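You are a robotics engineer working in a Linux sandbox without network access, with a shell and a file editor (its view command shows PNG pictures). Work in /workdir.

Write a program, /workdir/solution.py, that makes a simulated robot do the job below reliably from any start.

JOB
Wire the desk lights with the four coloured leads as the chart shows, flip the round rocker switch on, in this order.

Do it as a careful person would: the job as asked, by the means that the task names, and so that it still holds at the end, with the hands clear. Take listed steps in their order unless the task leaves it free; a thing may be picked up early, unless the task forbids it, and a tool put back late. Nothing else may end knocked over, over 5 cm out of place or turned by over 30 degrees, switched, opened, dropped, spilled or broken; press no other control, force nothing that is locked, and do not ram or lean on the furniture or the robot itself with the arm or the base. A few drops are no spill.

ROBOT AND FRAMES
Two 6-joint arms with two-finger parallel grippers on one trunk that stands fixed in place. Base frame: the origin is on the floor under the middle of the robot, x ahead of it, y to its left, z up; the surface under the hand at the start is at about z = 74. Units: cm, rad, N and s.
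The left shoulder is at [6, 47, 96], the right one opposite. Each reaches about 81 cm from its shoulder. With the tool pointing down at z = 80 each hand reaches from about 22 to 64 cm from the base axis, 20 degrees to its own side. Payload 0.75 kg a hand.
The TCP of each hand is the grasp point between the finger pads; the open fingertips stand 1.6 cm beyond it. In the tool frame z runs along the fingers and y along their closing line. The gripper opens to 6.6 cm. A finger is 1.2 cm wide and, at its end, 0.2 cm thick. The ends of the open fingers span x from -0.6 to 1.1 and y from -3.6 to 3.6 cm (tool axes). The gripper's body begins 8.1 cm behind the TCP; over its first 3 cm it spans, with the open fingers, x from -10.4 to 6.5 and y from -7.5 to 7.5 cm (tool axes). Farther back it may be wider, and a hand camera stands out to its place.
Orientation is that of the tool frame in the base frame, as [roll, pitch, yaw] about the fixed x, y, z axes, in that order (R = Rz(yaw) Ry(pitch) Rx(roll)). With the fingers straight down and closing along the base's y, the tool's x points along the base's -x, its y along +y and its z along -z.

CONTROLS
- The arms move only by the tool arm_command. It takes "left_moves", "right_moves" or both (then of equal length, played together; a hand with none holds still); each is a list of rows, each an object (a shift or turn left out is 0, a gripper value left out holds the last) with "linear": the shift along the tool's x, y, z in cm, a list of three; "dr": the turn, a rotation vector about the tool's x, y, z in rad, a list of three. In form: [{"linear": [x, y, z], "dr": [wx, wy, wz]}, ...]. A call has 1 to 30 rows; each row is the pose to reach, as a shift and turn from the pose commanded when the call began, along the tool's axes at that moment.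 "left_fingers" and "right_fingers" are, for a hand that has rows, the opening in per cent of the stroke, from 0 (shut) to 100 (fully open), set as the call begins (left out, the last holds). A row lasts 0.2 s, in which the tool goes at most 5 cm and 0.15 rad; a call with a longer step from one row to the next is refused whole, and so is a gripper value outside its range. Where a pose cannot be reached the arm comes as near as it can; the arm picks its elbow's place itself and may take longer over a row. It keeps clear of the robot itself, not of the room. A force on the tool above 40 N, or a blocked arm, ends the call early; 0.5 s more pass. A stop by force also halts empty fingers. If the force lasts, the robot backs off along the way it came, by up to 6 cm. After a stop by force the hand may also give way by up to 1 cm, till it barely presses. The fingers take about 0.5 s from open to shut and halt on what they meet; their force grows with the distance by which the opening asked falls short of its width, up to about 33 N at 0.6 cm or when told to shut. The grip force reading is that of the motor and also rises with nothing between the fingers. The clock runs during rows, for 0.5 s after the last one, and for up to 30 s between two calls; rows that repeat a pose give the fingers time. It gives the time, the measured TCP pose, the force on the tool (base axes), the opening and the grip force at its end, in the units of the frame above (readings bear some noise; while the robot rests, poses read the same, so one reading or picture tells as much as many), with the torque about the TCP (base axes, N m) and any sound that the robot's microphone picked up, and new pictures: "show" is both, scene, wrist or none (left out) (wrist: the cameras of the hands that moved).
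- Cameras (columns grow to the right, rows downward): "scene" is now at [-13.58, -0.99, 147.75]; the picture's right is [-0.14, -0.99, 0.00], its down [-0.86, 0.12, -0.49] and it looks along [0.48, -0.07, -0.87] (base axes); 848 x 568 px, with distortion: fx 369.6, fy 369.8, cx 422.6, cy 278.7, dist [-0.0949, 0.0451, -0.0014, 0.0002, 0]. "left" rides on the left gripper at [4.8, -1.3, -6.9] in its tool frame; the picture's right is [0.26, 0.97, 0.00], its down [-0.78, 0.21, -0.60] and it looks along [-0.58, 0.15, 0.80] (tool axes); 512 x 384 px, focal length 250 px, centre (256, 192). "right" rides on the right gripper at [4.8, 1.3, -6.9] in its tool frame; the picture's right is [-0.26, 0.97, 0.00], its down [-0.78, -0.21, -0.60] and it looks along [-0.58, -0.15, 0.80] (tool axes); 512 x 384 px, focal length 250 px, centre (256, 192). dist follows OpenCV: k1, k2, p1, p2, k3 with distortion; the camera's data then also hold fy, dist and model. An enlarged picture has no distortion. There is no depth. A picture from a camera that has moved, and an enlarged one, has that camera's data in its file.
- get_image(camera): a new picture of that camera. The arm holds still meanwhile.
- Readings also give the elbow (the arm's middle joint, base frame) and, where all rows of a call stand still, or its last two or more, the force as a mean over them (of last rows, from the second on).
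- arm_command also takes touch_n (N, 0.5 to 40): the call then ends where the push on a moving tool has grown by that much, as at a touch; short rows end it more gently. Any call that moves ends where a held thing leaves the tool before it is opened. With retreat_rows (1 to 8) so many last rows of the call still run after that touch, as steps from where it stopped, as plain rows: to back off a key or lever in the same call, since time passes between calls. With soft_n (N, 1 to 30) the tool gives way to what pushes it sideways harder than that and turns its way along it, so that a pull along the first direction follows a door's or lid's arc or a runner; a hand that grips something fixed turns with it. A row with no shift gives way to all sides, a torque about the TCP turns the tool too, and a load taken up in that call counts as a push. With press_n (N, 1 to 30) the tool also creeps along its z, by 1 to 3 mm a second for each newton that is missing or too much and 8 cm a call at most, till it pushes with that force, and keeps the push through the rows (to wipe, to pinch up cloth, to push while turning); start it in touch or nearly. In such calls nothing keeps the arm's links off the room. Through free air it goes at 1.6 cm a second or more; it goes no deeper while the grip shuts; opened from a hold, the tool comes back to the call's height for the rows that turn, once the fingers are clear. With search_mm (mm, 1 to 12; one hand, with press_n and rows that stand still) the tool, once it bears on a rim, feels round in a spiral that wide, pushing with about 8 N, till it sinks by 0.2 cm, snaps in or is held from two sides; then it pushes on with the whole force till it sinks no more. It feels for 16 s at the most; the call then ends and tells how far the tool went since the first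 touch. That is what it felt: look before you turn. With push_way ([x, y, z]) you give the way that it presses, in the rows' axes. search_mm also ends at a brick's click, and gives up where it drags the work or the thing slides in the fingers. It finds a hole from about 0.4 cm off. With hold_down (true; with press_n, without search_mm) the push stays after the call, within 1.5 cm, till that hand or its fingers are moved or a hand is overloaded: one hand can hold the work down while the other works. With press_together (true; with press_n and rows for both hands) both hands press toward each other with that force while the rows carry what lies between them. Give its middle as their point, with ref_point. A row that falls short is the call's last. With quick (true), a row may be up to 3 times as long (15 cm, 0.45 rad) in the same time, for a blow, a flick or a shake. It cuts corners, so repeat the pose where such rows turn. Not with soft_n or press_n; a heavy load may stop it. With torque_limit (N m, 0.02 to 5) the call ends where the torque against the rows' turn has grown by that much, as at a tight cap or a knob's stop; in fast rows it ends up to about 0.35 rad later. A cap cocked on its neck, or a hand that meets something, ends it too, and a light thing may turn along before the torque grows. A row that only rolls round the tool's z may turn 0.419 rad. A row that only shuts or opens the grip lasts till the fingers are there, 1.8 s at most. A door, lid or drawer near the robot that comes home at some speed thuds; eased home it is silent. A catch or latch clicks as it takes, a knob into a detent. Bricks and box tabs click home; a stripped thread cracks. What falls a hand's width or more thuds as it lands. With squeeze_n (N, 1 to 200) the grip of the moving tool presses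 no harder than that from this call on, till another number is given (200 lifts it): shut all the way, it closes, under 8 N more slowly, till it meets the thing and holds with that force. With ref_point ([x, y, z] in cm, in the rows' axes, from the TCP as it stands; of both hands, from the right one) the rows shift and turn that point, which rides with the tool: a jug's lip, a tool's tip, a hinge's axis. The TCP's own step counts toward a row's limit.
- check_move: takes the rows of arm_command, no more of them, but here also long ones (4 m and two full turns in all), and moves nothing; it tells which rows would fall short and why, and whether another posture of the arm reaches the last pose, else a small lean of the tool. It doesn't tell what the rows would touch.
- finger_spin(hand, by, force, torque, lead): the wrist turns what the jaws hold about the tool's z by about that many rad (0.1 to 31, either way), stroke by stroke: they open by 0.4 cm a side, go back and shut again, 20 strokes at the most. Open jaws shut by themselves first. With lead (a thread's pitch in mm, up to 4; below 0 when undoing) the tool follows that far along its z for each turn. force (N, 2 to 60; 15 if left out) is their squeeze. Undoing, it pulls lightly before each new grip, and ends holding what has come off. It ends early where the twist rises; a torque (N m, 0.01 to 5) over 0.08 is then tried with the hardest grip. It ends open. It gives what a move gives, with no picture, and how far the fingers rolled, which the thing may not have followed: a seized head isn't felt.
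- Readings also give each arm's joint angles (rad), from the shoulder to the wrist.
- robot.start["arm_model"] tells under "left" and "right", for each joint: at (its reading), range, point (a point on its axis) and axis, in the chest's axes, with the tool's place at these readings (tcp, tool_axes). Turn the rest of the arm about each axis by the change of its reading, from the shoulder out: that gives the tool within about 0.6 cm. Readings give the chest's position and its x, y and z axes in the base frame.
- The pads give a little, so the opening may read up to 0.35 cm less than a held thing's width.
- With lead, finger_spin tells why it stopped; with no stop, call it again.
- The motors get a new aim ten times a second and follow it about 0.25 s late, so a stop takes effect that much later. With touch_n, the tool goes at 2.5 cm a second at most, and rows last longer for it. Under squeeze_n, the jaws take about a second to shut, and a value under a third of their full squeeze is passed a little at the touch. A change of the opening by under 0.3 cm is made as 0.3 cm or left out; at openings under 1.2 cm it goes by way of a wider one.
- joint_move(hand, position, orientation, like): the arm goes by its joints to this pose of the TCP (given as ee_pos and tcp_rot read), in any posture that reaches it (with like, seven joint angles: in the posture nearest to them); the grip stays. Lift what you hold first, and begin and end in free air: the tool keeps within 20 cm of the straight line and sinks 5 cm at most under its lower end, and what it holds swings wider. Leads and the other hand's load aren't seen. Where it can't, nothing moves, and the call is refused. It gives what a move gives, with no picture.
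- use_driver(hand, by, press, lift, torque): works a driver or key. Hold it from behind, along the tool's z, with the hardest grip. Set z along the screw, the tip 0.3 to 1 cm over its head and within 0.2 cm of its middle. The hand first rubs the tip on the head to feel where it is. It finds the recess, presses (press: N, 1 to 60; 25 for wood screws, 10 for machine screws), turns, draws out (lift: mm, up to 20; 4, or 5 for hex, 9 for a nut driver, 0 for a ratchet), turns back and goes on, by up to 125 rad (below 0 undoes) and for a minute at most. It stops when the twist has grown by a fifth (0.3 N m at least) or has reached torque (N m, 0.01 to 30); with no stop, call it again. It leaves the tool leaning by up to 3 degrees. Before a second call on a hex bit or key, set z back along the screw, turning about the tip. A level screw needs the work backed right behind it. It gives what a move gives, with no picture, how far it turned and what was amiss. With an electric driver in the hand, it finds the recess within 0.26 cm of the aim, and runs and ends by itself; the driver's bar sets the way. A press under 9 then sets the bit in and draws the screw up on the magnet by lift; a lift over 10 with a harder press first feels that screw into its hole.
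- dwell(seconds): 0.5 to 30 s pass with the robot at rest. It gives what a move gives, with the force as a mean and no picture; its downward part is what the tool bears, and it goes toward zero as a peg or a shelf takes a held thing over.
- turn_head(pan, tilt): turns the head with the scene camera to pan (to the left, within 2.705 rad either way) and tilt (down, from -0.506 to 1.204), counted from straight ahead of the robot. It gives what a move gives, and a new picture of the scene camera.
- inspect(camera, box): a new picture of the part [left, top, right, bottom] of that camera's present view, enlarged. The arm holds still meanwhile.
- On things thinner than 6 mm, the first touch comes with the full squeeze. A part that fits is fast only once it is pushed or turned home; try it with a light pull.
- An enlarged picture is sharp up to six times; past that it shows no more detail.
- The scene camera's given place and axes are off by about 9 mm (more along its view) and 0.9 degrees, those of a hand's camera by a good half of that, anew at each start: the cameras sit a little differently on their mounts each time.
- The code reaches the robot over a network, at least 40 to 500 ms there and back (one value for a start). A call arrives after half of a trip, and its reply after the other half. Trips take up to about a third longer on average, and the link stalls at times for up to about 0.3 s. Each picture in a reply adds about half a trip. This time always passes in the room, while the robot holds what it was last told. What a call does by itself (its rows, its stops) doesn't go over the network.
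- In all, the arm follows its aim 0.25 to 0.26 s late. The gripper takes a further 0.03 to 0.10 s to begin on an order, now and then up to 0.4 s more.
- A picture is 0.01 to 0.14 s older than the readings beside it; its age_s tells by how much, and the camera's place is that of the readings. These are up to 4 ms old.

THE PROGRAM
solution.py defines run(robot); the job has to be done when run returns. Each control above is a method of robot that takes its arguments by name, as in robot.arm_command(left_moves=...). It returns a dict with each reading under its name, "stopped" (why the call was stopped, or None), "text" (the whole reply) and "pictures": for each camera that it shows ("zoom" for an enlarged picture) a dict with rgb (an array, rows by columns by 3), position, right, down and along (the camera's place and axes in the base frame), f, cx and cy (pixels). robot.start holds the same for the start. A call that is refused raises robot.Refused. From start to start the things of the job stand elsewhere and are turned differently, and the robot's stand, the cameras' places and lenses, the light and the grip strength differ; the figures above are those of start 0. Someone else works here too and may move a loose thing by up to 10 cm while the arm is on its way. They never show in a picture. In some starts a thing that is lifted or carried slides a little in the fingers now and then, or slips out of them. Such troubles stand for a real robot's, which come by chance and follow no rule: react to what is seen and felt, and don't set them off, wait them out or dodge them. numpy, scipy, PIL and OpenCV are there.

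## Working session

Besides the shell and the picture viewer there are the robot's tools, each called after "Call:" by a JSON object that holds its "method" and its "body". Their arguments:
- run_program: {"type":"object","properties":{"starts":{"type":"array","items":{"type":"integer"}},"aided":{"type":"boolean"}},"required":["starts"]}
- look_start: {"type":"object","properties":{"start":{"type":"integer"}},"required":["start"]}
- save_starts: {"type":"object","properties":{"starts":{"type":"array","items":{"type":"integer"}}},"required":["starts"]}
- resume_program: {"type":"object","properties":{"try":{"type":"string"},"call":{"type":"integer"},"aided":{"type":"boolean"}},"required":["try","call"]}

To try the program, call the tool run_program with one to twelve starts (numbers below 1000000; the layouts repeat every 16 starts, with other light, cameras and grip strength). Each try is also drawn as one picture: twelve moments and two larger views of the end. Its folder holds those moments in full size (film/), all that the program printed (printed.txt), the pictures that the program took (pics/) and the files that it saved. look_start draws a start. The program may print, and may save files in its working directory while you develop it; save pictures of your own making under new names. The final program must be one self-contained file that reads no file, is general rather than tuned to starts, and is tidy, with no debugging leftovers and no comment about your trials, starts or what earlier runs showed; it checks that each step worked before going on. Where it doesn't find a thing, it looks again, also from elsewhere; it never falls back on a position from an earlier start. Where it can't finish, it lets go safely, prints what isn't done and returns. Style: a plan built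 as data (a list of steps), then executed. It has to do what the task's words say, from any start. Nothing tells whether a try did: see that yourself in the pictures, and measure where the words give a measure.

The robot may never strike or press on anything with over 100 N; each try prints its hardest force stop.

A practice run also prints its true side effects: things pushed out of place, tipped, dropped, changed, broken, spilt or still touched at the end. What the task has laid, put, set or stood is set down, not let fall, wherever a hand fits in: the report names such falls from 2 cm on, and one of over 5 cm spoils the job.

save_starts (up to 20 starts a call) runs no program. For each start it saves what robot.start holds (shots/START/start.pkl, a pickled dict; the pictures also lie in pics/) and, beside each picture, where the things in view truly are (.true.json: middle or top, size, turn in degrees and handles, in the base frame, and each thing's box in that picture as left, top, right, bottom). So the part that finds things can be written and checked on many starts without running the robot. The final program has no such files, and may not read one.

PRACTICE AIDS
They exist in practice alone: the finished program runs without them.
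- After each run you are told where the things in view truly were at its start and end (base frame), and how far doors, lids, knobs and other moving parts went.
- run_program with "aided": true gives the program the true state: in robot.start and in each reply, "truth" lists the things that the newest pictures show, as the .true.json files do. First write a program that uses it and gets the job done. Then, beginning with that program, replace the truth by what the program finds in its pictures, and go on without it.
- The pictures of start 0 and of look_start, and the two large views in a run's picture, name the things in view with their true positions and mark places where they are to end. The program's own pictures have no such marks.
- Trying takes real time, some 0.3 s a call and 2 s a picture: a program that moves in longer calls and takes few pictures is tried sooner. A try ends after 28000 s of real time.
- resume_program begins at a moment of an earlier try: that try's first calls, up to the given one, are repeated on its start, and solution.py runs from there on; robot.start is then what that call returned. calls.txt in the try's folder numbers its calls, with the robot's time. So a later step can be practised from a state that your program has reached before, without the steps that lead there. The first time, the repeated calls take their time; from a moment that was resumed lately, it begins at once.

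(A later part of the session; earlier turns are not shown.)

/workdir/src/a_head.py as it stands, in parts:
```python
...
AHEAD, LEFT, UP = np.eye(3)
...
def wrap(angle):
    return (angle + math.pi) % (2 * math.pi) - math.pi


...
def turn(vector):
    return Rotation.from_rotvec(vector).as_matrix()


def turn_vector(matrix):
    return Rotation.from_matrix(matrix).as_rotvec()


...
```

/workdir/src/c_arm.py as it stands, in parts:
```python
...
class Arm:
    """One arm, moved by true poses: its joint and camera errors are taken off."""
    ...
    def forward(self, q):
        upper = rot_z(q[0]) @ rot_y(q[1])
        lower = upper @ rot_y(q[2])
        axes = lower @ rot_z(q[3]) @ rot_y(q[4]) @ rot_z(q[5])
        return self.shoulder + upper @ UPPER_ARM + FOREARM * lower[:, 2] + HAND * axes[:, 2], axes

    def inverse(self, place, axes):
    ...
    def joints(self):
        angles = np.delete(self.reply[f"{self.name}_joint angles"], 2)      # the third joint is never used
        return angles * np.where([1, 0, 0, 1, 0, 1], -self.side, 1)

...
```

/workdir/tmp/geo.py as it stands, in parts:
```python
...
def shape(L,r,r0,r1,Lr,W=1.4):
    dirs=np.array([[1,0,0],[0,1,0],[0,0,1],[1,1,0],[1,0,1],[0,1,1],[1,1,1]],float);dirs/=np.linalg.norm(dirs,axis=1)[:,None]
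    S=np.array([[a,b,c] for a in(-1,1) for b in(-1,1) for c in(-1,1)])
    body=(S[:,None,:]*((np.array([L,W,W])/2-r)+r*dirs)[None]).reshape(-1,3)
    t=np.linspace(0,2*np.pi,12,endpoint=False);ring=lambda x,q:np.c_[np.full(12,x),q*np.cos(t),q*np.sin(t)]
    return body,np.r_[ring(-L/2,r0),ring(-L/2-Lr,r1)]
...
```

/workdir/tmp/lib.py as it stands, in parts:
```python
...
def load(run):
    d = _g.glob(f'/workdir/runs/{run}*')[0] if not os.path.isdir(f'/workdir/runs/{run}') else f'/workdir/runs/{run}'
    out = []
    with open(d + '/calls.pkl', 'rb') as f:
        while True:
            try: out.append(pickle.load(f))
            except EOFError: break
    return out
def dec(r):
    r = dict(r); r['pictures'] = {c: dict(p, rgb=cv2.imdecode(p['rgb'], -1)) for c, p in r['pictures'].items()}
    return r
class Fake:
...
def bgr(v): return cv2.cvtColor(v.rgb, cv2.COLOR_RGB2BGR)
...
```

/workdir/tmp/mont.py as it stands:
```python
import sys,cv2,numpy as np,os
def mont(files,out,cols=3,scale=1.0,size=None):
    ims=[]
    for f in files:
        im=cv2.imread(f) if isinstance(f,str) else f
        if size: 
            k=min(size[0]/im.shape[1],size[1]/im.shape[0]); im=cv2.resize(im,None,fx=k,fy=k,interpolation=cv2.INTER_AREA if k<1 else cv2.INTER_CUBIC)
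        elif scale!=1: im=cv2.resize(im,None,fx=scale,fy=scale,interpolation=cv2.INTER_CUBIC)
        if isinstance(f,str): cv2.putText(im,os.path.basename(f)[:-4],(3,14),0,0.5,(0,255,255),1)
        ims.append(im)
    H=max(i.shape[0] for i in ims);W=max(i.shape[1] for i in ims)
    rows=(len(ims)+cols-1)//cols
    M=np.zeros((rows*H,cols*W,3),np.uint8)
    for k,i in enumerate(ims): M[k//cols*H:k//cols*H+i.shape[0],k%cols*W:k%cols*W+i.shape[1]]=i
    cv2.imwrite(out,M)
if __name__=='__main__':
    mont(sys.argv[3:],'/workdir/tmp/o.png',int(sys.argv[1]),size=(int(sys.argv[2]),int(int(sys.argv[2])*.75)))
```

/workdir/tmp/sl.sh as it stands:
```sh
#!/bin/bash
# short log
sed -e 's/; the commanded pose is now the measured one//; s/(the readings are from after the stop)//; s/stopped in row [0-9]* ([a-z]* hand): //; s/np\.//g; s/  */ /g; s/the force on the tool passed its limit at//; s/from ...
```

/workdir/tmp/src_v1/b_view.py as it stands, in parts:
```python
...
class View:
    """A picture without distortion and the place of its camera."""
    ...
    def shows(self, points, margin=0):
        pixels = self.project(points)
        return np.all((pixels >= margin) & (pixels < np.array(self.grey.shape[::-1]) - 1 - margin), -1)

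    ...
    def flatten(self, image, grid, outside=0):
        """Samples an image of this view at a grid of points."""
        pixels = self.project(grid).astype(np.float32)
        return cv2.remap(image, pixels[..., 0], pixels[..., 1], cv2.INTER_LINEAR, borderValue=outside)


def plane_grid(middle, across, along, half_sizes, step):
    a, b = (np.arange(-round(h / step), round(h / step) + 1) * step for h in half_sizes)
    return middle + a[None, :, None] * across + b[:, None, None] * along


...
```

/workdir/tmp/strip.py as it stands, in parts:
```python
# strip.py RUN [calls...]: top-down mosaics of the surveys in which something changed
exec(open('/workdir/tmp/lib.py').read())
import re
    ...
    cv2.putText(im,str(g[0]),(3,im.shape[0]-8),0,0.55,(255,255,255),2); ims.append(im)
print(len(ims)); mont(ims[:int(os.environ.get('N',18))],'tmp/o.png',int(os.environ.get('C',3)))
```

Call:
{"method": "run_program", "body": {"starts": [0,1,3,5,6,11,13,15], "aided": true}}

```text
start 0: the program ran to its end; ended at 11 s after 13 calls; force stops 0; side effects: none; picture: runs/012_start0/film.png
truly, at the start (base frame, cm): blue lead middle [29.4, -4.5, 74.3]; blue plug middle [41.8, -1.4, 74.7], turned -92.0 degrees; blue plug middle [41.8, -7.9, 74.7], turned -91.0 degrees; red lead middle [30.3, 8.9, 74.3]; red plug middle [41.3, 15.6, 74.7], turned -73.0 degrees; red plug middle [43.1, 9.4, 74.7], turned -73.0 degrees; green lead middle [27.5, -23.7, 74.3]; green plug middle [40.2, -24.6, 74.7], turned -108.0 degrees; green plug middle [38.2, -30.7, 74.7], turned -108.0 degrees; yellow lead middle [29.9, 36.5, 74.3]; yellow plug middle [41.9, 32.4, 74.7], turned -123.0 degrees; yellow plug middle [38.4, 27.0, 74.7], turned -123.0 degrees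; round rocker switch middle [51.8, 1.5, 79.0], turned to -10.0 degrees (shut -10.0, open 10.0); wiring chart middle [65.2, -1.4, 87.3], turned -91.0 degrees
truly, at the end (base frame, cm): blue lead middle [29.4, -4.5, 74.3]; blue plug middle [41.8, -1.4, 74.7], turned -92.0 degrees; blue plug middle [41.8, -7.9, 74.7], turned -91.0 degrees; red lead middle [30.3, 8.9, 74.3]; red plug middle [41.3, 15.6, 74.7], turned -73.0 degrees; red plug middle [43.1, 9.4, 74.7], turned -73.0 degrees; green lead middle [27.5, -23.7, 74.3]; green plug middle [40.2, -24.6, 74.7], turned -108.0 degrees; green plug middle [38.2, -30.7, 74.7], turned -108.0 degrees; yellow lead middle [29.9, 36.5, 74.3]; yellow plug middle [41.9, 32.4, 74.7], turned -123.0 degrees; yellow plug middle [38.4, 27.0, 74.7], turned -123.0 degrees; round rocker switch middle [51.8, 1.5, 79.0], turned to -10.0 degrees (shut -10.0, open 10.0); hinge tub middle [59.5, 60.0, 77.4], turned -90.0 degrees; try square middle [67.6, 43.6, 74.7], turned -85.0 degrees
truly, parts that move: round rocker switch turns from -10 (shut) to 10 (open) degrees: -10 at the start, -10 to -10 on the way, -10 at the end

start 1: the program ran to its end; ended at 10 s after 13 calls; force stops 0; side effects: none; picture: runs/012_start1/film.png
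truly, at the start (base frame, cm): blue lead middle [34.2, -19.9, 74.3]; blue plug middle [44.0, -12.3, 74.8], turned -64.0 degrees; blue plug middle [46.9, -17.1, 74.7], turned -65.0 degrees; red lead middle [34.4, -7.3, 74.3]; red plug middle [44.4, 0.9, 74.7], turned -67.0 degrees; red plug middle [46.8, -4.9, 74.7], turned -68.0 degrees; green lead middle [30.8, -38.7, 74.3]; green plug middle [40.8, -30.8, 74.7], turned -66.0 degrees; green plug middle [43.4, -36.7, 74.7], turned -66.0 degrees; yellow lead middle [30.6, 21.2, 74.3]; yellow plug middle [43.2, 23.2, 74.7], turned -96.0 degrees; yellow plug middle [42.6, 16.8, 74.7], turned -96.0 degrees; round rocker switch middle [56.8, -8.5, 79.0], turned to -10.0 degrees (shut -10.0, open 10.0); wiring chart middle [70.1, -3.5, 87.3], turned -90.0 degrees
truly, at the end (base frame, cm): blue lead middle [34.2, -19.9, 74.3]; blue plug middle [44.0, -12.3, 74.8], turned -64.0 degrees; blue plug middle [46.9, -17.1, 74.7], turned -65.0 degrees; red lead middle [34.4, -7.3, 74.3]; red plug middle [44.4, 0.9, 74.7], turned -67.0 degrees; red plug middle [46.8, -4.9, 74.7], turned -68.0 degrees; green lead middle [30.8, -38.7, 74.3]; green plug middle [40.8, -30.8, 74.7], turned -66.0 degrees; green plug middle [43.4, -36.7, 74.7], turned -66.0 degrees; yellow lead middle [30.6, 21.2, 74.3]; yellow plug middle [43.2, 23.2, 74.7], turned -96.0 degrees; yellow plug middle [42.6, 16.8, 74.7], turned -96.0 degrees; round rocker switch middle [56.8, -8.5, 79.0], turned to -10.0 degrees (shut -10.0, open 10.0); baluster middle [17.5, 73.7, 79.2], turned -90.0 degrees; hinge tub middle [64.5, 50.0, 77.4], turned -90.0 degrees; baluster middle [17.5, 77.7, 79.2], turned -90.0 degrees
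truly, parts that move: round rocker switch turns from -10 (shut) to 10 (open) degrees: -10 at the start, -10 to -10 on the way, -10 at the end

start 3: the program ran to its end; ended at 14 s after 13 calls; force stops 0; side effects: none; picture: runs/012_start3/film.png
truly, at the start (base frame, cm): blue lead middle [28.5, -5.5, 74.3]; blue plug middle [41.3, -4.6, 74.7], turned -101.0 degrees; blue plug middle [40.1, -10.9, 74.7], turned -101.0 degrees; red lead middle [29.8, 6.5, 74.3]; red plug middle [38.9, 15.5, 74.7], turned -60.0 degrees; red plug middle [42.1, 9.9, 74.7], turned -59.0 degrees; green lead middle [26.5, -24.8, 74.3]; green plug middle [38.3, -19.8, 74.7], turned -82.0 degrees; green plug middle [39.2, -26.1, 74.7], turned -82.0 degrees; yellow lead middle [25.9, 31.1, 74.3]; yellow plug middle [38.7, 31.1, 74.7], turned -104.0 degrees; yellow plug middle [37.1, 24.9, 74.7], turned -104.0 degrees; round rocker switch middle [51.8, 1.5, 79.0], turned to -10.0 degrees (shut -10.0, open 10.0); wiring chart middle [65.1, 6.5, 87.3], turned -90.0 degrees
truly, at the end (base frame, cm): blue lead middle [28.5, -5.5, 74.3]; blue plug middle [41.3, -4.6, 74.7], turned -101.0 degrees; blue plug middle [40.1, -10.9, 74.7], turned -101.0 degrees; red lead middle [29.8, 6.5, 74.3]; red plug middle [38.9, 15.5, 74.7], turned -60.0 degrees; red plug middle [42.1, 9.9, 74.7], turned -59.0 degrees; green lead middle [26.5, -24.8, 74.3]; green plug middle [38.3, -19.8, 74.7], turned -82.0 degrees; green plug middle [39.2, -26.1, 74.7], turned -82.0 degrees; yellow lead middle [25.9, 31.1, 74.3]; yellow plug middle [38.7, 31.1, 74.7], turned -104.0 degrees; yellow plug middle [37.1, 24.9, 74.7], turned -104.0 degrees; round rocker switch middle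 [51.8, 1.5, 79.0], turned to -10.0 degrees (shut -10.0, open 10.0); hinge tub middle [59.5, 60.0, 77.4], turned -90.0 degrees; try square middle [67.6, 43.6, 74.7], turned -85.0 degrees
truly, parts that move: round rocker switch turns from -10 (shut) to 10 (open) degrees: -10 at the start, -10 to -10 on the way, -10 at the end

start 5: the program ran to its end; ended at 10 s after 13 calls; force stops 0; side effects: none; picture: runs/012_start5/film.png
truly, at the start (base frame, cm): blue lead middle [32.6, -24.8, 74.3]; blue plug middle [40.8, -14.9, 74.7], turned -54.0 degrees; blue plug middle [44.5, -20.1, 74.7], turned -54.0 degrees; red lead middle [33.8, 8.5, 74.3]; red plug middle [46.7, 13.2, 74.7], turned -102.0 degrees; red plug middle [45.4, 6.9, 74.7], turned -102.0 degrees; green lead middle [26.1, -33.5, 74.2]; green plug middle [38.9, -33.6, 74.7], turned -106.0 degrees; green plug middle [37.3, -39.8, 74.7], turned -105.0 degrees; yellow lead middle [29.3, 22.5, 74.3]; yellow plug middle [42.0, 21.0, 74.7], turned -111.0 degrees; yellow plug middle [39.7, 15.0, 74.7], turned -111.0 degrees; round rocker switch middle [56.8, -8.5, 79.0], turned to -10.0 degrees (shut -10.0, open 10.0); wiring chart middle [70.5, -1.8, 87.3], turned -88.0 degrees
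truly, at the end (base frame, cm): blue lead middle [32.6, -24.8, 74.3]; blue plug middle [40.8, -14.9, 74.7], turned -54.0 degrees; blue plug middle [44.5, -20.1, 74.7], turned -54.0 degrees; red lead middle [33.8, 8.5, 74.3]; red plug middle [46.7, 13.2, 74.7], turned -102.0 degrees; red plug middle [45.4, 6.9, 74.7], turned -102.0 degrees; green lead middle [26.1, -33.5, 74.2]; green plug middle [38.9, -33.6, 74.7], turned -106.0 degrees; green plug middle [37.3, -39.8, 74.7], turned -105.0 degrees; yellow lead middle [29.3, 22.5, 74.3]; yellow plug middle [42.0, 21.0, 74.7], turned -111.0 degrees; yellow plug middle [39.7, 15.0, 74.7], turned -111.0 degrees; round rocker switch middle [56.8, -8.5, 79.0], turned to -10.0 degrees (shut -10.0, open 10.0); baluster middle [17.5, 73.7, 79.2], turned -90.0 degrees; hinge tub middle [64.5, 50.0, 77.4], turned -90.0 degrees; baluster middle [17.5, 77.7, 79.2], turned -90.0 degrees
truly, parts that move: round rocker switch turns from -10 (shut) to 10 (open) degrees: -10 at the start, -10 to -10 on the way, -10 at the end

start 6: the program ran to its end; ended at 15 s after 13 calls; force stops 0; side effects: none; picture: runs/012_start6/film.png
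truly, at the start (base frame, cm): blue lead middle [29.0, -6.3, 74.4]; blue plug middle [42.0, -5.5, 74.7], turned -97.0 degrees; blue plug middle [40.5, -12.2, 74.7], turned -108.0 degrees; red lead middle [29.1, 19.8, 74.3]; red plug middle [41.6, 17.1, 74.7], turned -116.0 degrees; red plug middle [38.8, 11.4, 74.7], turned -116.0 degrees; green lead middle [28.7, -17.5, 74.3]; green plug middle [41.4, -18.2, 74.7], turned -108.0 degrees; green plug middle [39.5, -24.3, 74.7], turned -107.0 degrees; yellow lead middle [27.5, 36.9, 74.3]; yellow plug middle [39.8, 33.6, 74.7], turned -119.0 degrees; yellow plug middle [36.7, 28.0, 74.7], turned -119.0 degrees; round rocker switch middle [51.8, 1.5, 79.0], turned to -10.0 degrees (shut -10.0, open 10.0); try square middle [67.6, 43.6, 74.7], turned -85.0 degrees; wiring chart middle [64.8, 4.9, 87.3], turned -90.0 degrees; hinge tub middle [59.5, 60.0, 77.4], turned -90.0 degrees
truly, at the end (base frame, cm): blue lead middle [29.0, -6.3, 74.4]; blue plug middle [42.0, -5.5, 74.7], turned -97.0 degrees; blue plug middle [40.5, -12.2, 74.7], turned -108.0 degrees; red lead middle [29.1, 19.8, 74.3]; red plug middle [41.6, 17.1, 74.7], turned -116.0 degrees; red plug middle [38.8, 11.4, 74.7], turned -116.0 degrees; green lead middle [28.7, -17.5, 74.3]; green plug middle [41.4, -18.2, 74.7], turned -108.0 degrees; green plug middle [39.5, -24.3, 74.7], turned -107.0 degrees; yellow lead middle [27.5, 36.9, 74.3]; yellow plug middle [39.8, 33.6, 74.7], turned -119.0 degrees; yellow plug middle [36.7, 28.0, 74.7], turned -119.0 degrees; round rocker switch middle [51.8, 1.5, 79.0], turned to -10.0 degrees (shut -10.0, open 10.0); hinge tub middle [59.5, 60.0, 77.4], turned -90.0 degrees; try square middle [67.6,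 43.6, 74.7], turned -85.0 degrees
truly, parts that move: round rocker switch turns from -10 (shut) to 10 (open) degrees: -10 at the start, -10 to -10 on the way, -10 at the end

start 11: the program ran to its end; ended at 11 s after 13 calls; force stops 0; side effects: none; picture: runs/012_start11/film.png
truly, at the start (base frame, cm): blue lead middle [28.4, -1.2, 74.4]; blue plug middle [41.3, -2.2, 74.7], turned -109.0 degrees; blue plug middle [39.1, -8.2, 74.7], turned -110.0 degrees; red lead middle [29.2, 12.4, 74.3]; red plug middle [41.9, 14.2, 74.7], turned -96.0 degrees; red plug middle [41.2, 7.8, 74.7], turned -96.0 degrees; green lead middle [32.4, -25.4, 74.3]; green plug middle [44.3, -20.9, 74.7], turned -84.0 degrees; green plug middle [45.0, -27.3, 74.7], turned -84.0 degrees; yellow lead middle [31.7, 42.8, 74.3]; yellow plug middle [43.7, 38.3, 74.7], turned -125.0 degrees; yellow plug middle [40.1, 33.1, 74.7], turned -125.0 degrees; round rocker switch middle [56.8, 1.5, 79.0], turned to -10.0 degrees (shut -10.0, open 10.0); wiring chart middle [70.2, 6.2, 87.3], turned -90.0 degrees
truly, at the end (base frame, cm): blue lead middle [28.4, -1.2, 74.4]; blue plug middle [41.3, -2.2, 74.7], turned -109.0 degrees; blue plug middle [39.1, -8.2, 74.7], turned -110.0 degrees; red lead middle [29.2, 12.4, 74.3]; red plug middle [41.9, 14.2, 74.7], turned -96.0 degrees; red plug middle [41.2, 7.8, 74.7], turned -96.0 degrees; green lead middle [32.4, -25.4, 74.3]; green plug middle [44.3, -20.9, 74.7], turned -84.0 degrees; green plug middle [45.0, -27.3, 74.7], turned -84.0 degrees; yellow lead middle [31.7, 42.8, 74.3]; yellow plug middle [43.7, 38.3, 74.7], turned -125.0 degrees; yellow plug middle [40.1, 33.1, 74.7], turned -125.0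 degrees; round rocker switch middle [56.8, 1.5, 79.0], turned to -10.0 degrees (shut -10.0, open 10.0); hinge tub middle [64.5, 60.0, 77.4], turned -90.0 degrees
truly, parts that move: round rocker switch turns from -10 (shut) to 10 (open) degrees: -10 at the start, -10 to -10 on the way, -10 at the end

start 13: the program ran to its end; ended at 10 s after 13 calls; force stops 0; side effects: none; picture: runs/012_start13/film.png
truly, at the start (base frame, cm): blue lead middle [29.7, 2.2, 74.4]; blue plug middle [41.8, -2.0, 74.8], turned -123.0 degrees; blue plug middle [38.4, -7.3, 74.7], turned -123.0 degrees; red lead middle [31.8, 5.6, 74.3]; red plug middle [44.1, 8.8, 74.7], turned -90.0 degrees; red plug middle [44.3, 2.4, 74.7], turned -90.0 degrees; green lead middle [31.7, -24.9, 74.3]; green plug middle [41.8, -17.1, 74.7], turned -66.0 degrees; green plug middle [44.3, -22.9, 74.7], turned -66.0 degrees; yellow lead middle [33.1, 18.4, 74.3]; yellow plug middle [43.0, 26.6, 74.7], turned -65.0 degrees; yellow plug middle [45.7, 20.8, 74.7], turned -65.0 degrees; round rocker switch middle [56.8, 1.5, 79.0], turned to -10.0 degrees (shut -10.0, open 10.0); wiring chart middle [70.4, 2.1, 87.3], turned -91.0 degrees
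truly, at the end (base frame, cm): blue lead middle [29.7, 2.2, 74.4]; blue plug middle [41.8, -2.0, 74.8], turned -123.0 degrees; blue plug middle [38.4, -7.3, 74.7], turned -123.0 degrees; red lead middle [31.8, 5.6, 74.3]; red plug middle [44.1, 8.8, 74.7], turned -90.0 degrees; red plug middle [44.3, 2.4, 74.7], turned -90.0 degrees; green lead middle [31.7, -24.9, 74.3]; green plug middle [41.8, -17.1, 74.7], turned -66.0 degrees; green plug middle [44.3, -22.9, 74.7], turned -66.0 degrees; yellow lead middle [33.1, 18.4, 74.3]; yellow plug middle [43.0, 26.6, 74.7], turned -65.0 degrees; yellow plug middle [45.7, 20.8, 74.7], turned -65.0 degrees; round rocker switch middle [56.8, 1.5, 79.0], turned to -10.0 degrees (shut -10.0, open 10.0); hinge tub middle [64.5, 60.0, 77.4], turned -90.0 degrees
truly, parts that move: round rocker switch turns from -10 (shut) to 10 (open) degrees: -10 at the start, -10 to -10 on the way, -10 at the end

start 15: the program ran to its end; ended at 15 s after 13 calls; force stops 0; side effects: none; picture: runs/012_start15/film.png
truly, at the start (base frame, cm): blue lead middle [35.2, 6.5, 74.3]; blue plug middle [47.9, 5.3, 74.7], turned -109.0 degrees; blue plug middle [45.8, -0.7, 74.7], turned -109.0 degrees; red lead middle [35.3, 16.3, 74.5]; red plug middle [48.1, 18.1, 74.8], turned -97.0 degrees; red plug middle [47.0, 11.8, 74.7], turned -97.0 degrees; green lead middle [25.6, -29.0, 74.2]; green plug middle [38.1, -26.6, 74.7], turned -94.0 degrees; green plug middle [37.7, -33.0, 74.7], turned -94.0 degrees; yellow lead middle [34.9, 23.0, 74.4]; yellow plug middle [44.8, 31.4, 74.7], turned -67.0 degrees; yellow plug middle [47.3, 25.5, 74.7], turned -67.0 degrees; round rocker switch middle [56.8, 1.6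, 79.0], turned to -10.0 degrees (shut -10.0, open 10.0); wiring chart middle [69.7, 5.5, 87.3], turned -90.0 degrees
truly, at the end (base frame, cm): blue lead middle [35.2, 6.5, 74.3]; blue plug middle [47.9, 5.3, 74.7], turned -109.0 degrees; blue plug middle [45.8, -0.7, 74.7], turned -109.0 degrees; red lead middle [35.3, 16.3, 74.5]; red plug middle [48.1, 18.1, 74.8], turned -97.0 degrees; red plug middle [47.0, 11.8, 74.7], turned -97.0 degrees; green lead middle [25.6, -29.0, 74.2]; green plug middle [38.1, -26.6, 74.7], turned -94.0 degrees; green plug middle [37.7, -33.0, 74.7], turned -94.0 degrees; yellow lead middle [34.9, 23.0, 74.4]; yellow plug middle [44.8, 31.4, 74.7], turned -67.0 degrees; yellow plug middle [47.3, 25.5, 74.7], turned -67.0 degrees; round rocker switch middle [56.8, 1.6, 79.0], turned to -10.0 degrees (shut -10.0, open 10.0); hinge tub middle [64.5, 60.0, 77.4], turned -90.0 degrees
truly, parts that move: round rocker switch turns from -10 (shut) to 10 (open) degrees: -10 at the start, -10 to -10 on the way, -10 at the end
```

```bash
cd /workdir && cat > tmp/t13.py <<'E'
exec(open('/workdir/tmp/lib.py').read())
runs={0:'012_start0',1:'012_start1',3:'012_start3',4:'011_start20',5:'012_start5',6:'012_start6',7:'011_start23',8:'011_start24',10:'011_start26',11:'012_start11',12:'011_start28',13:'012_start13',15:'012_start15'}
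ims=[]; store={}
for L,run in runs.items():
    calls=load(run)[:85]
    I=[i for i,(n,kw,r) in enumerate(calls) if n=='inspect' and kw['camera']=='scene' and (run<'012' and i>55 or run>'012')]
    I=[i for k,i in enumerate(I) if i==I[0]+k]
    V=[View(dec(calls[i][2])['pictures']['zoom'],'scene') for i in I]; store[L]=V
    grid=plane_grid(np.array([34,0,74.5]),-LEFT,-AHEAD,(39,14),0.1); im=np.zeros(grid.shape,np.uint8)
    for v in V[::-1]:
        m=v.shows(grid,2); im[m]=v.flatten(bgr(v),grid)[m]
    im=cv2.convertScaleAbs(im,alpha=170/np.median(im[im>0]))
    cv2.putText(im,str(L),(3,im.shape[0]-8),0,0.7,(255,255,255),2); ims.append(im)
pickle.dump({L:[dict(rgb=v.rgb,f=v.f,cx=v.centre[0]+.5,cy=v.centre[1]+.5,position=v.place,right=v.axes[:,0],down=v.axes[:,1],along=v.axes[:,2]) for v in V] for L,V in store.items()},open('tmp/initial.pkl','wb'))
mont(ims[:12],'tmp/o.png',2); cv2.imwrite('tmp/o2.png',ims[12])
E
python3 tmp/t13.py
```

```text
(no output)
```

View /workdir/tmp/o.png

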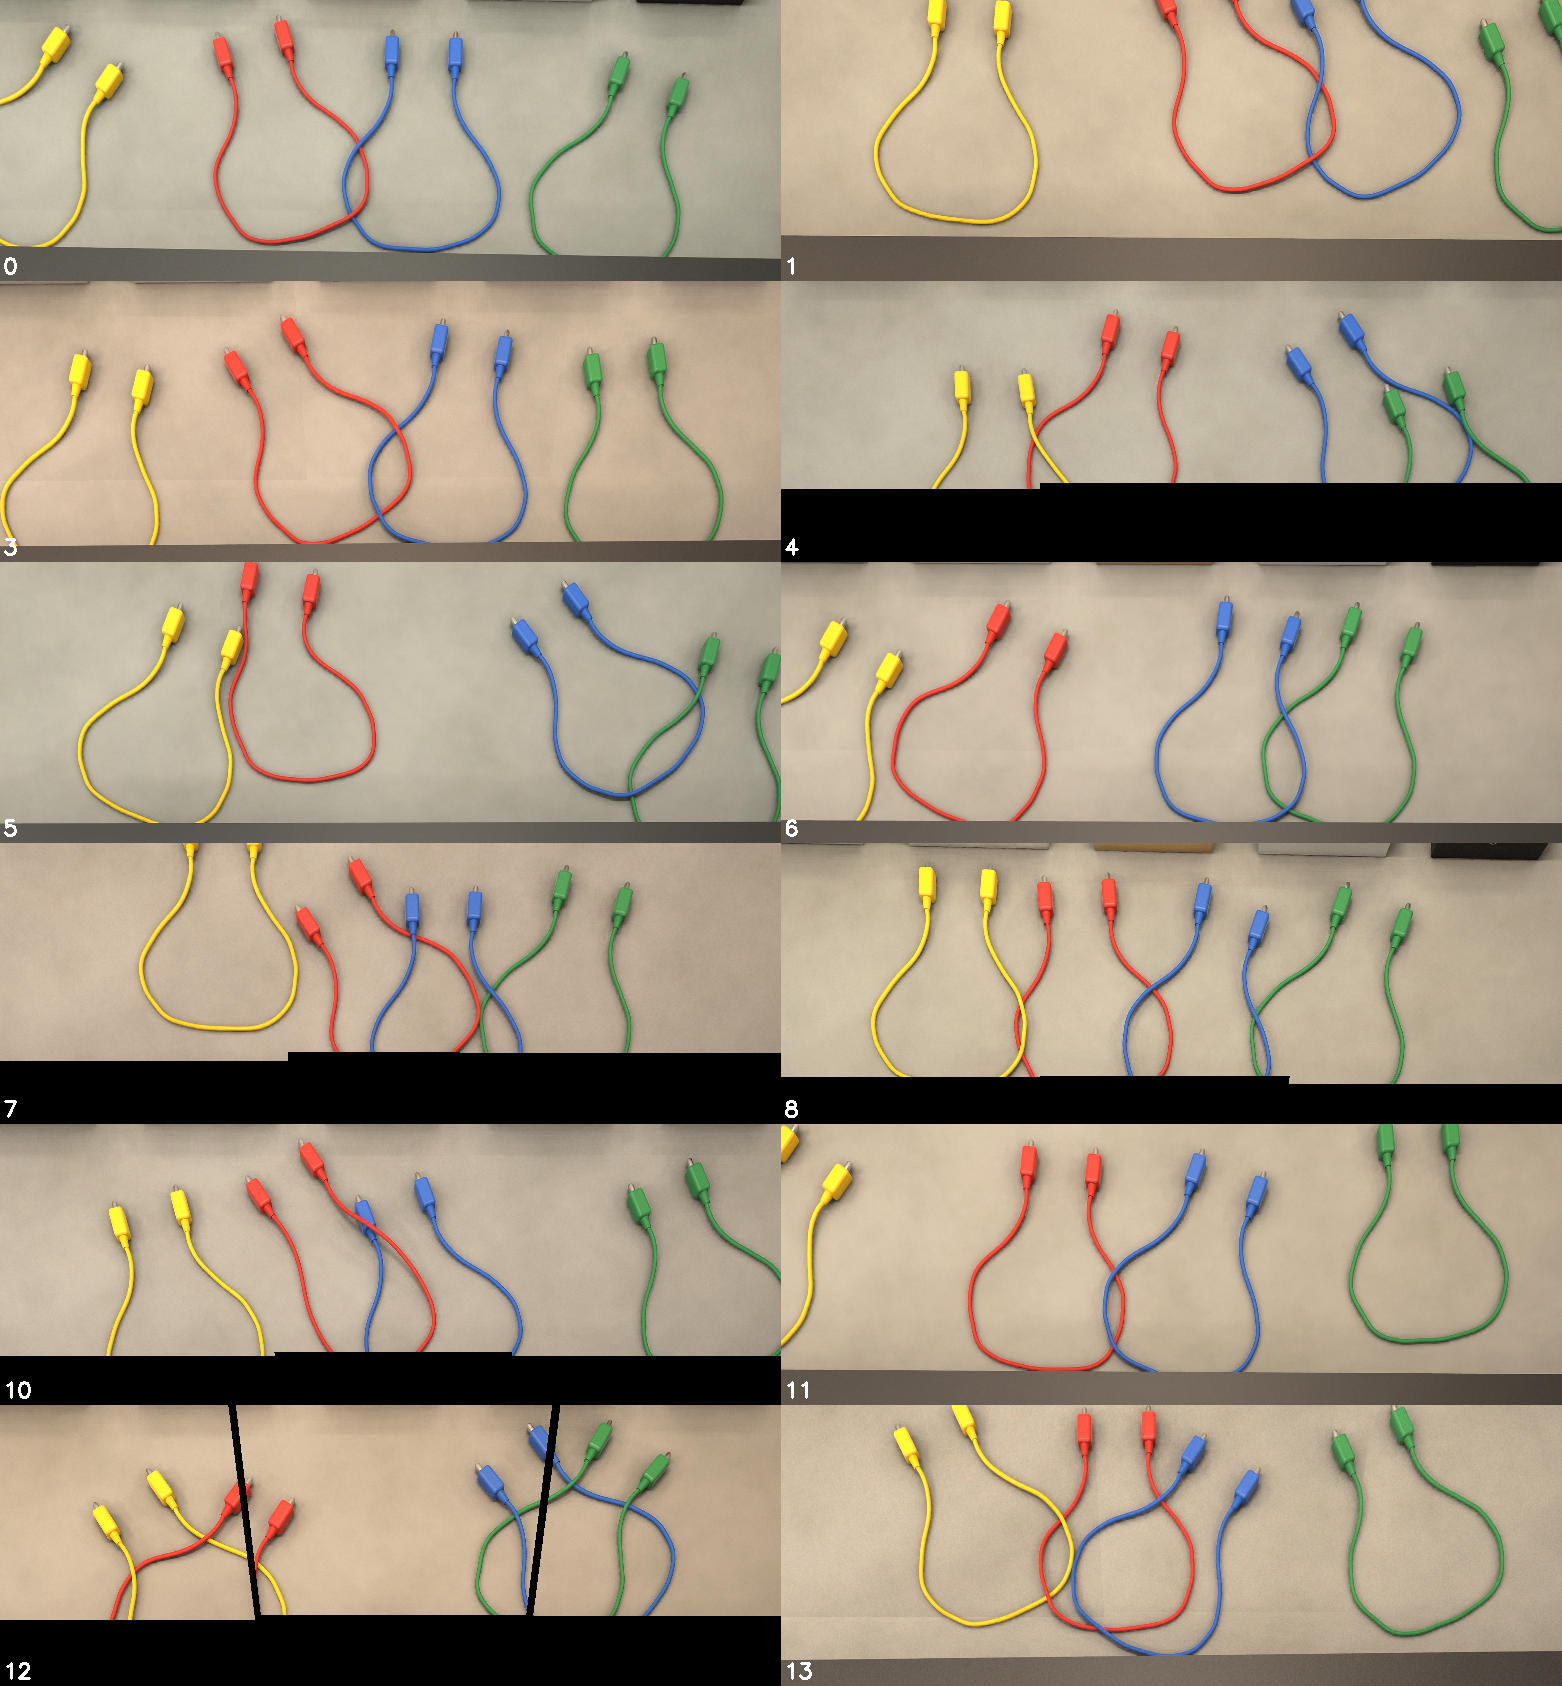

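View /workdir/tmp/o2.png

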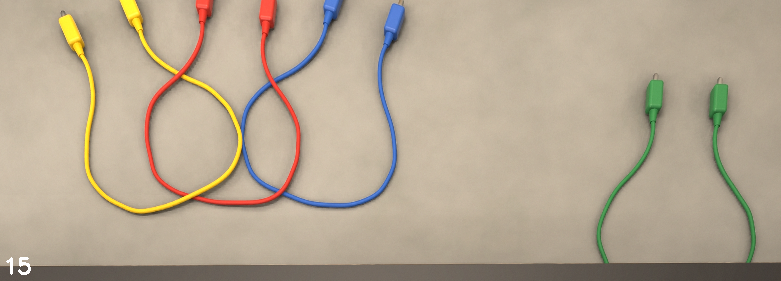

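```bash
cd /workdir && for r in 20 23 24 26 28 30; do echo == $r; grep Trying runs/011_start$r/log.txt | sed 's/.*: the \(red\|blue\|green\|yellow\) plug/plug/; s/.*stopped in row.*hand): //; s/Trying to [^:]*: //; s/ (the readings.*//; s/[0-9]* N/N/; s/\(red\|blue\|green\|yellow\)//; s/socket ./socket/' | sort | uniq -c | sort -rn | head -6; echo "first presses: $(grep -c "search_mm': 4" runs/011_start$r/log.txt) second: $(grep -c "search_mm': 5" runs/011_start$r/log.txt) followups $(grep -c "rows': 15" runs/011_start$r/log.txt)"; done; tmp/sl.sh 011_start30 | awk '/^\[2[4-9][0-9]\]|^\[3[0-2][0-9]\]/{p=1} /^\[33[0-9]\]/{exit} p' | head -34; echo; tmp/sl.sh 011_start24 | grep -B3 -A1 "Trying" | head -30
```

```text
== 20
      8 the plug is still not in
      5 the fingers did not close on the  plug alone
      4 the plug in socket had come loose
      4 the force on the tool passed its limit at N
      2 the plug did not snap in
      2 the arm was blocked; the commanded pose is now the measu one
first presses: 15 second: 3 followups 5
== 23
      8 the fingers did not close on the  plug alone
      3 the force on the tool passed its limit at N
      2 plug slipped out
      2 plug does not lie as it seemed
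      1 the sockets out of reach with this hold
      1 the plug is still not in
first presses: 11 second: 4 followups 10
== 24
      4 plug is not where it was seen
      1 plug sits askew in the fingers
first presses: 9 second: 1 followups 2
== 26
first presses: 8 second: 0 followups 1
== 28
     12 plug does not lie as it seemed
      2 the force on the tool passed its limit at N
      2 7 sockets seen
      1 the plug in socket had come loose
      1 plug sits askew in the fingers
first presses: 8 second: 0 followups 1
== 30
      9 the plug is still not in
      5 the fingers did not close on the  plug alone
      3 the plug did not snap in
      2 the sockets out of reach with this hold
      2 the arm was blocked; the commanded pose is now the measu one
      2 plug does not lie as it seemed
first presses: 12 second: 5 followups 10
[249] survey -> <blue [38.81 -2.8] 30 fit 0.93> <blue [ 46.44 -11.54] 30 fit 0.76> gaps {}
[249] pick right <blue [38.81 -2.8] 30 fit 0.93> 0.35
[251] landing_for -> <blue [38.64 -2.82] 31 fit 0.96> (0, False_)
[256] grip -> 0 width 1.27 miss [-0.1 -0.03 -0.14]
[257] lay_down right <blue [38.28 -3.] 0 fit 0.00>
[268] survey -> <blue [38.57 -2.86] 30 fit 0.92> <blue [ 46.44 -11.54] 30 fit 0.76> gaps {}
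[268] pick right <blue [38.57 -2.86] 30 fit 0.92> 0.35
[270] landing_for -> <blue [38.5 -2.78] 32 fit 0.97> (0, False_)
[275] grip -> 0 width 1.29 miss [-0.06 -0.37 -0.21]
[276] lay_down right <blue [38.28 -3.] 0 fit 0.00>
[287] survey -> <blue [38.61 -2.71] 30 fit 0.91> <blue [ 46.44 -11.54] 30 fit 0.76> gaps {}
[287] pick right <blue [38.61 -2.71] 30 fit 0.91> 0.35
[289] landing_for -> <blue [38.49 -2.71] 33 fit 0.97> (0, False_)
[294] grip -> 0 width 1.27 miss [-0.12 -0.05 -0.06]
[295] lay_down right <blue [38.28 -3.] 0 fit 0.00>
Trying to plug the blue lead into socket 1 : the plug is still not in
[303] plug_in 0 1
[306] survey -> <blue [38.74 -2.81] 30 fit 0.91> <blue [ 46.44 -11.54] 30 fit 0.76> gaps {}
[306] pick right <blue [38.74 -2.81] 30 fit 0.91> 0.35
[308] landing_for -> <blue [38.66 -2.72] 32 fit 0.97> (0, False_)
[313] grip -> 0 width 1.29 miss [-0.04 -0.25 -0.09]
[314] lay_down right <blue [38.28 -3.] 0 fit 0.00>
[325] survey -> <blue [38.45 -2.83] 30 fit 0.91> <blue [ 46.44 -11.54] 30 fit 0.76> gaps {}
[325] pick right <blue [38.45 -2.83] 30 fit 0.91> 0.35
[327] landing_for -> <blue [38.34 -2.85] 29 fit 0.97> (0, False_)

[163] press {'rows': 15} miss [0. 0. 0.] pose [ 1.09 20.66 -1.4 ]
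 [call 164] STOP  41 N 
[164] press -> went None at [ 46.72 -32.22 76.84] t 300.5
Trying to plug the red lead into socket 8 : the red plug sits askew in the fingers
[167] lay_down right <red [ 37.66 -32.14] -0 fit 0.00>
--
[244] press -> snap went [1.01, -0.02, 0.16] at [46.35 4.37 77.65] t 451.1
[253] survey -> <yellow [43.69 23.86] 0 fit 0.65> gaps {4: -0.11}
[253] pick left <yellow [43.69 23.86] 0 fit 0.65> 0.35
Trying to plug the yellow lead into socket 3 : the yellow plug is not where it was seen
[258] plug_in 2 1
[261] survey -> <yellow [43.68 23.8] 0 fit 0.65> gaps {4: -0.11}
[261] pick left <yellow [43.68 23.8] 0 fit 0.65> 0.35
Trying to plug the yellow lead into socket 3 : the yellow plug is not where it was seen
[266] plug_in 2 2
[269] survey -> <yellow [43.69 23.86] 0 fit 0.64> gaps {4: -0.11}
[269] pick left <yellow [43.69 23.86] 0 fit 0.64> 0.35
Trying to plug the yellow lead into socket 3 : the yellow plug is not where it was seen
[274] plug_in 2 3
[277] survey -> <yellow [43.69 23.86] 0 fit 0.65> gaps {4: -0.11}
[277] pick left <yellow [43.69 23.86] 0 fit 0.65> 0.35
Trying to plug the yellow lead into socket 3 : the yellow plug is not where it was seen
[282] plug_in 2 4
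```

```bash
cd /workdir && for r in 24 28 30; do echo == $r; tmp/sl.sh 011_start$r | grep -E "insert |measure_hold|press |STOP" | head -$([ $r = 30 ] && echo 42 || echo 44) | sed 's/measure_hold -> /hold /; s/press -> /-> /; s/press {.search_mm.: \(.\)}/s\1/; s/^\[[0-9]*\] //; s/ at \[.*//; s/press {.rows.: 15}.*/FOLLOW/' | tr '\n' ' ' | sed 's/insert/\ninsert/g'; echo; done
```

```text
== 24

insert left 0 hold [0.12 0. 1.17] pitch 20.6 s4 miss [-0.02 0.05 -0.01] pose [-0.43 20.56 0. ] -> snap went [0.83, -0.04, 0.06] 
insert left 1 hold [-0.05 -0. 1.2 ] pitch 23.9 s4 miss [0.06 0.06 0.03] pose [-0.43 23.9 0. ] -> snap went [0.86, 0.0, 0.13] 
insert right 7 hold [ 0.11 -0. 1.18] pitch 14.5 s4 miss [ 0.01 -0. 0.06] pose [-0.43 14.53 -0. ] -> went [0.71, 0.01, 0.03] FOLLOW  [call 155] STOP  42 N  -> went None hold [0.07 0. 1.52] pitch 21.9 s5 miss [ 0.18 -0.05 0.01] pose [-0.43 21.87 0. ] -> went [0.17, -0.24, -0.49] FOLLOW  [call 164] STOP  41 N  -> went None 
insert right 7 hold [-0.14 -0. 1.5 ] pitch 14.8 s4 miss [ 0.03 -0.02 -0. ] pose [-0.43 14.79 0. ] -> snap went [0.89, 0.02, 0.1] 
insert right 5 hold [-0.17 -0. 1.15] pitch 20.4 s4 miss [ 0.03 -0.01 -0.02] pose [-0.43 20.43 0. ] -> snap went [0.95, -0.11, 0.11] 
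insert left 4 hold [0.02 0. 1.09] pitch 19.8 s4 miss [ 0.02 -0.04 0.04] pose [-0.43 19.78 0. ] -> snap went [1.01, -0.02, 0.16] 
insert left 2 hold [0.41 0. 0.99] pitch 22.7 s4 miss [-0.03 0.07 0.06] pose [-0.43 22.73 0. ] -> snap went [0.88, -0.05, 0.19] 
insert left 3 hold [0.03 0. 1.31] pitch 26.1 s4 miss [-0.03 -0.06 0.03] pose [-0.43 26.09 0. ] -> snap went [0.82, 0.06, 0.05] 
insert right 6 hold [-0.04 -0. 1.27] pitch 20.5 s4 miss [-0.03 -0.02 0.01] pose [-0.43 20.54 0. ] 
== 28

insert right 7 hold [ 0.02 -0. 0.94] pitch 6.4 s4 miss [ 0.01 0. -0. ] pose [0.11 6.39 0. ] -> snap went [0.87, 0.04, 0.22] 
insert right 5 hold [ 0.48 -0. 1.03] pitch 27.0 hold [ 0.49 -0. 1.02] pitch 27.2 s4 miss [0.1 0. 0.03] pose [ 0.11 27.21 0. ] -> snap went [0.9, -0.04, 0.18] 
insert left 4 hold [0.04 0. 1.07] pitch 20.4 s4 miss [ 0.11 0.06 -0.03] pose [ 0.11 20.4 0. ] -> snap went [0.92, 0.06, 0.15] 
insert left 2 hold [-0.1 0. 1.11] pitch 22.0 s4 miss [ 0.04 0.01 -0.01] pose [ 0.11 22.05 0. ] -> snap went [0.85, 0.05, 0.11] 
insert left 0 hold [0.24 0. 0.97] pitch 17.3 s4 miss [ 0.12 -0.07 0.13] pose [ 0.11 17.25 0. ] -> went [0.64, -0.05, 0.09] FOLLOW  [call 278] STOP  40 N  -> snap went None 
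insert left 1 hold [0.06 0. 1.49] pitch 28.5 s4 miss [-0.1 0.09 -0. ] pose [ 0.11 28.45 0. ] -> snap went [0.97, 0.1, 0.25] 
insert left 3 hold [0.1 0. 1.26] pitch 39.8 s4 miss [-0.03 -0.1 0. ] pose [ 0.11 39.77 0. ] -> snap went [0.84, 0.08, 0.17]  [call 860] STOP  47 N   [call 861] STOP  40 N   [call 862] STOP  40 N   [call 863] STOP  40 N   [call 864] STOP  41 N   [call 865] STOP  41 N   [call 866] STOP  42 N   [call 867] STOP  40 N  
insert left 3 
insert left 3 hold [0.06 0. 1.62] pitch 20.9 s4 miss [0.05 0.11 0.03] pose [ 0.11 20.86 0. ] 
== 30

insert right 7 hold [ 0.05 -0. 1.27] pitch 19.5 s4 miss [-0. 0.14 0.01] pose [-0.36 19.53 -0. ] -> snap went [0.81, 0.02, 0.16] 
insert right 5 hold [-0.04 -0. 1.09] pitch 24.7 s4 miss [ 0.07 -0. -0. ] pose [-0.36 24.68 0. ] -> snap went [0.85, -0.08, 0.01] 
insert left 4 hold [0.04 0. 1.14] pitch 24.9 s4 miss [-0.12 -0.06 -0.02] pose [ -0.36 24.9 -21. ] -> went [0.62, -0.11, -0.24] FOLLOW -> went None hold [0.09 0. 0.96] pitch 23.6 s5 miss [-0.15 0.07 -0.08] pose [ -0.36 23.62 -27. ]  [call 163] STOP  40 N  -> went [0.83, 0.15, -0.08] FOLLOW  [call 164] STOP  40 N  -> went None hold [0.23 0. 0.73] pitch 15.9 
insert right 4 hold [ 0.02 -0. 1.68] pitch 18.7 s4 miss [ 0.09 -0.02 0.09] pose [-0.36 18.71 0. ] -> snap went [0.95, -0.05, 0.04] 
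insert left 2 hold [-0.08 0. 1.2 ] pitch 20.9 s4 miss [ 0.01 0.01 -0.13] pose [-0.36 20.88 0. ] -> snap went [0.85, 0.06, -0.05]  [call 853] STOP the arm was blocked  [call 854] STOP the arm was blocked  [call 856] STOP  40 N  
insert left 1 hold [0.03 0. 1.13] pitch 21.9 s4 miss [-0.03 0.01 -0. ] pose [-0.36 21.88 0. ] -> snap went [0.89, -0.01, 0.12] 
insert right 3 hold [-0.05 0. 1.28] pitch 32.9 s4 miss [-0.06 -0.02 -0.1 ] pose [-0.36 32.87 15. ] -> went [0.81, -0.21, -0.52] FOLLOW 
```

```bash
cd /workdir && cat > tmp/t14.py <<'E'
exec(open('/workdir/tmp/lib.py').read())
def jac(a,q):
    p,ax=a.forward(q); J=np.zeros((6,6))
    for k in range(6):
        p2,a2=a.forward(q+1e-5*np.eye(6)[k]); J[:,k]=np.r_[(p2-p)/100,turn_vector(a2@ax.T)]/1e-5
    return J
for run in sys.argv[1:]:
  calls=load(run); robot=Fake(calls)
  for name in('left','right'):
    a=Arm(robot,name); cmd=None; D=[]
    for i,(n,kw,r) in enumerate(calls):
        if n=='joint_move' and kw['hand']==name: cmd=(np.array(kw['position']),Rotation.from_euler('xyz',kw['orientation']).as_matrix())
        if n=='arm_command' and f'{name}_moves' in kw:
            a.reply=r
            if r['stopped'] or 'press_n' in kw or 'out of reach' in r['text']: cmd=None
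            if cmd is None: continue
            m=kw[f'{name}_moves'][-1]; cmd=(cmd[0]+cmd[1]@m.get('linear',[0,0,0]),cmd[1]@turn(m.get('dr',[0,0,0])))
            q=a.joints(); D.append(np.r_[wrap(a.inverse(*cmd)-q)*1000,-jac(a,q).T@np.r_[r[f'{name}_force'],r[f'{name}_torque']],np.sin(q[1])])
    D=np.array(D); out=[]
    for k in range(6):
        A=np.c_[D[:,6+k],np.ones(len(D)),D[:,12]]; c=np.linalg.lstsq(A,D[:,k],rcond=None)[0]; out.append(f'{c[0]:.1f}({c[1]:.0f},{c[2]:.0f}) sdT {D[:,6+k].std():.2f} r{np.std(A@c-D[:,k]):.1f}/{D[:,k].std():.1f}')
    print(run,name,len(D),' | '.join(out))
  if run==sys.argv[1]:
   for i,(n,kw,r) in enumerate(calls[:700]):
    if 'press_n' in kw:
        name='left' if 'left_moves' in kw else 'right'; a=Arm(robot,name); j=i-1
        while calls[j][0]!='arm_command': j-=1
        a.reply=calls[j][2]; q0=a.joints(); a.reply=r; print(i,name,kw['press_n'],'dq',((a.joints()-q0)*1000).round(),'F',r[f'{name}_force'],r.get(f'{name}_mean force'),r[f'{name}_torque'],r.get('heard'))
E
python3 tmp/t14.py 011_start24 011_start26 011_start30
```

```text
011_start24 left 122 -0.2(1,-0) sdT 0.32 r3.3/3.3 | 7.5(-10,0) sdT 0.68 r9.1/10.4 | 5.1(-6,-1) sdT 1.12 r4.8/7.5 | -1.5(1,3) sdT 0.11 r5.6/5.7 | 1.1(-1,-1) sdT 0.74 r4.5/4.6 | -9.7(-1,-1) sdT 0.03 r6.5/6.6
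011_start24 right 80 -0.0(-1,1) sdT 0.28 r3.2/3.2 | 8.3(-8,-0) sdT 0.66 r8.8/10.4 | 5.5(-5,-2) sdT 0.97 r4.2/6.9 | 4.5(-3,1) sdT 0.11 r5.8/5.9 | 0.1(-1,-1) sdT 0.61 r5.0/5.0 | -7.1(3,1) sdT 0.03 r6.7/6.7
85 left 22 dq [  10.   38.  -96. -124.  101.  135.] F [-4.0, 1.2, 8.2] [-12.57, 1.43, 4.07] [0.07, -0.02, 0.03] snap
110 left 22 dq [  25.   36.  -96. -161.   84.  204.] F [-3.3, 1.5, 4.6] [-13.4, 3.99, 4.22] [-0.08, -0.04, 0.03] snap
154 right 22 dq [ -5.  40. -89.  29. 104. -44.] F [0.7, 1.9, 3.4] [-12.51, -2.52, 5.29] [-0.02, 0.02, -0.05] None
155 right 30 dq [-12.  47. -82.  48. 100. -68.] F [-5.2, -0.9, 8.3] [-20.62, -6.1, 11.3] [0.21, -0.48, 0.07] None
163 right 22 dq [ -7.  30. -23.  17.  11. -55.] F [-15.4, 2.6, 6.6] [-12.72, -0.44, 1.58] [0.02, 0.31, -0.04] None
164 right 30 dq [ -28.   54. -112.  171.   75. -176.] F [-2.2, 0.7, 7.1] [-28.46, -3.55, 14.2] [-0.08, 0.16, -0.04] None
194 right 22 dq [ -21.   44. -104.   83.  118. -115.] F [-1.1, 0.3, 4.9] [-12.98, -2.69, 4.07] [-0.11, 0.04, -0.06] snap
219 right 22 dq [ -23.   89. -195.   53.  162. -121.] F [-2.2, -1.6, 0.5] [-11.95, -9.6, 3.91] [0.05, 0.0, 0.03] snap
244 left 22 dq [  24.  106. -234.  -71.  209.  108.] F [-3.1, 4.9, 2.2] [-13.44, 8.68, 1.23] [-0.08, -0.07, 0.02] snap
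317 left 22 dq [  25.   38.  -99. -114.   91.  150.] F [-0.3, 0.4, 2.7] [-13.45, 4.0, 3.72] [-0.04, -0.03, 0.01] snap
361 left 22 dq [  29.   36.  -96. -122.   68.  169.] F [-2.7, 2.9, 3.2] [-11.57, 6.05, 5.0] [-0.06, -0.06, 0.02] snap
386 right 22 dq [ -29.   47. -109.  105.  103. -155.] F [-1.6, -0.5, 5.5] [-11.92, -6.02, 4.13] [0.05, 0.02, 0.01] snap
404 left 12 dq [ -2.  28.   4.  -5. -60.   7.] F [-3.6, 3.4, 14.3] [-3.72, 3.03, 10.88] [0.06, 0.07, -0.03] click, click
011_start26 left 102 3.2(-1,2) sdT 0.38 r3.1/3.4 | 3.6(-5,-10) sdT 0.94 r11.3/11.9 | 5.7(-9,5) sdT 1.01 r7.9/9.9 | 3.9(1,1) sdT 0.11 r4.8/4.8 | -1.7(2,-7) sdT 0.75 r6.8/7.1 | 18.7(-2,2) sdT 0.03 r5.6/5.7
011_start26 right 72 12.4(-2,2) sdT 0.45 r5.6/7.9 | 6.0(-8,-4) sdT 0.70 r9.3/10.3 | 4.5(-9,2) sdT 1.02 r5.7/7.3 | 9.8(3,-3) sdT 0.13 r6.8/7.0 | 1.3(-0,-2) sdT 0.69 r5.7/5.9 | -40.5(-2,3) sdT 0.03 r7.3/7.5
011_start30 left 217 0.3(2,-1) sdT 0.33 r3.7/3.7 | 4.5(-12,2) sdT 1.03 r10.1/11.2 | 5.0(-6,-2) sdT 1.33 r5.6/8.8 | 4.5(1,2) sdT 0.12 r4.9/4.9 | 0.3(1,-1) sdT 0.78 r5.6/5.6 | -19.0(-3,2) sdT 0.03 r4.8/4.9
011_start30 right 672 11.9(-2,1) sdT 1.00 r5.3/13.1 | 11.7(-11,-2) sdT 0.76 r9.9/13.3 | 4.5(-10,4) sdT 1.11 r4.1/6.5 | 13.7(1,-6) sdT 0.22 r4.5/5.6 | 3.7(1,-3) sdT 0.83 r5.2/6.2 | 41.3(-1,6) sdT 0.03 r5.4/5.8
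```

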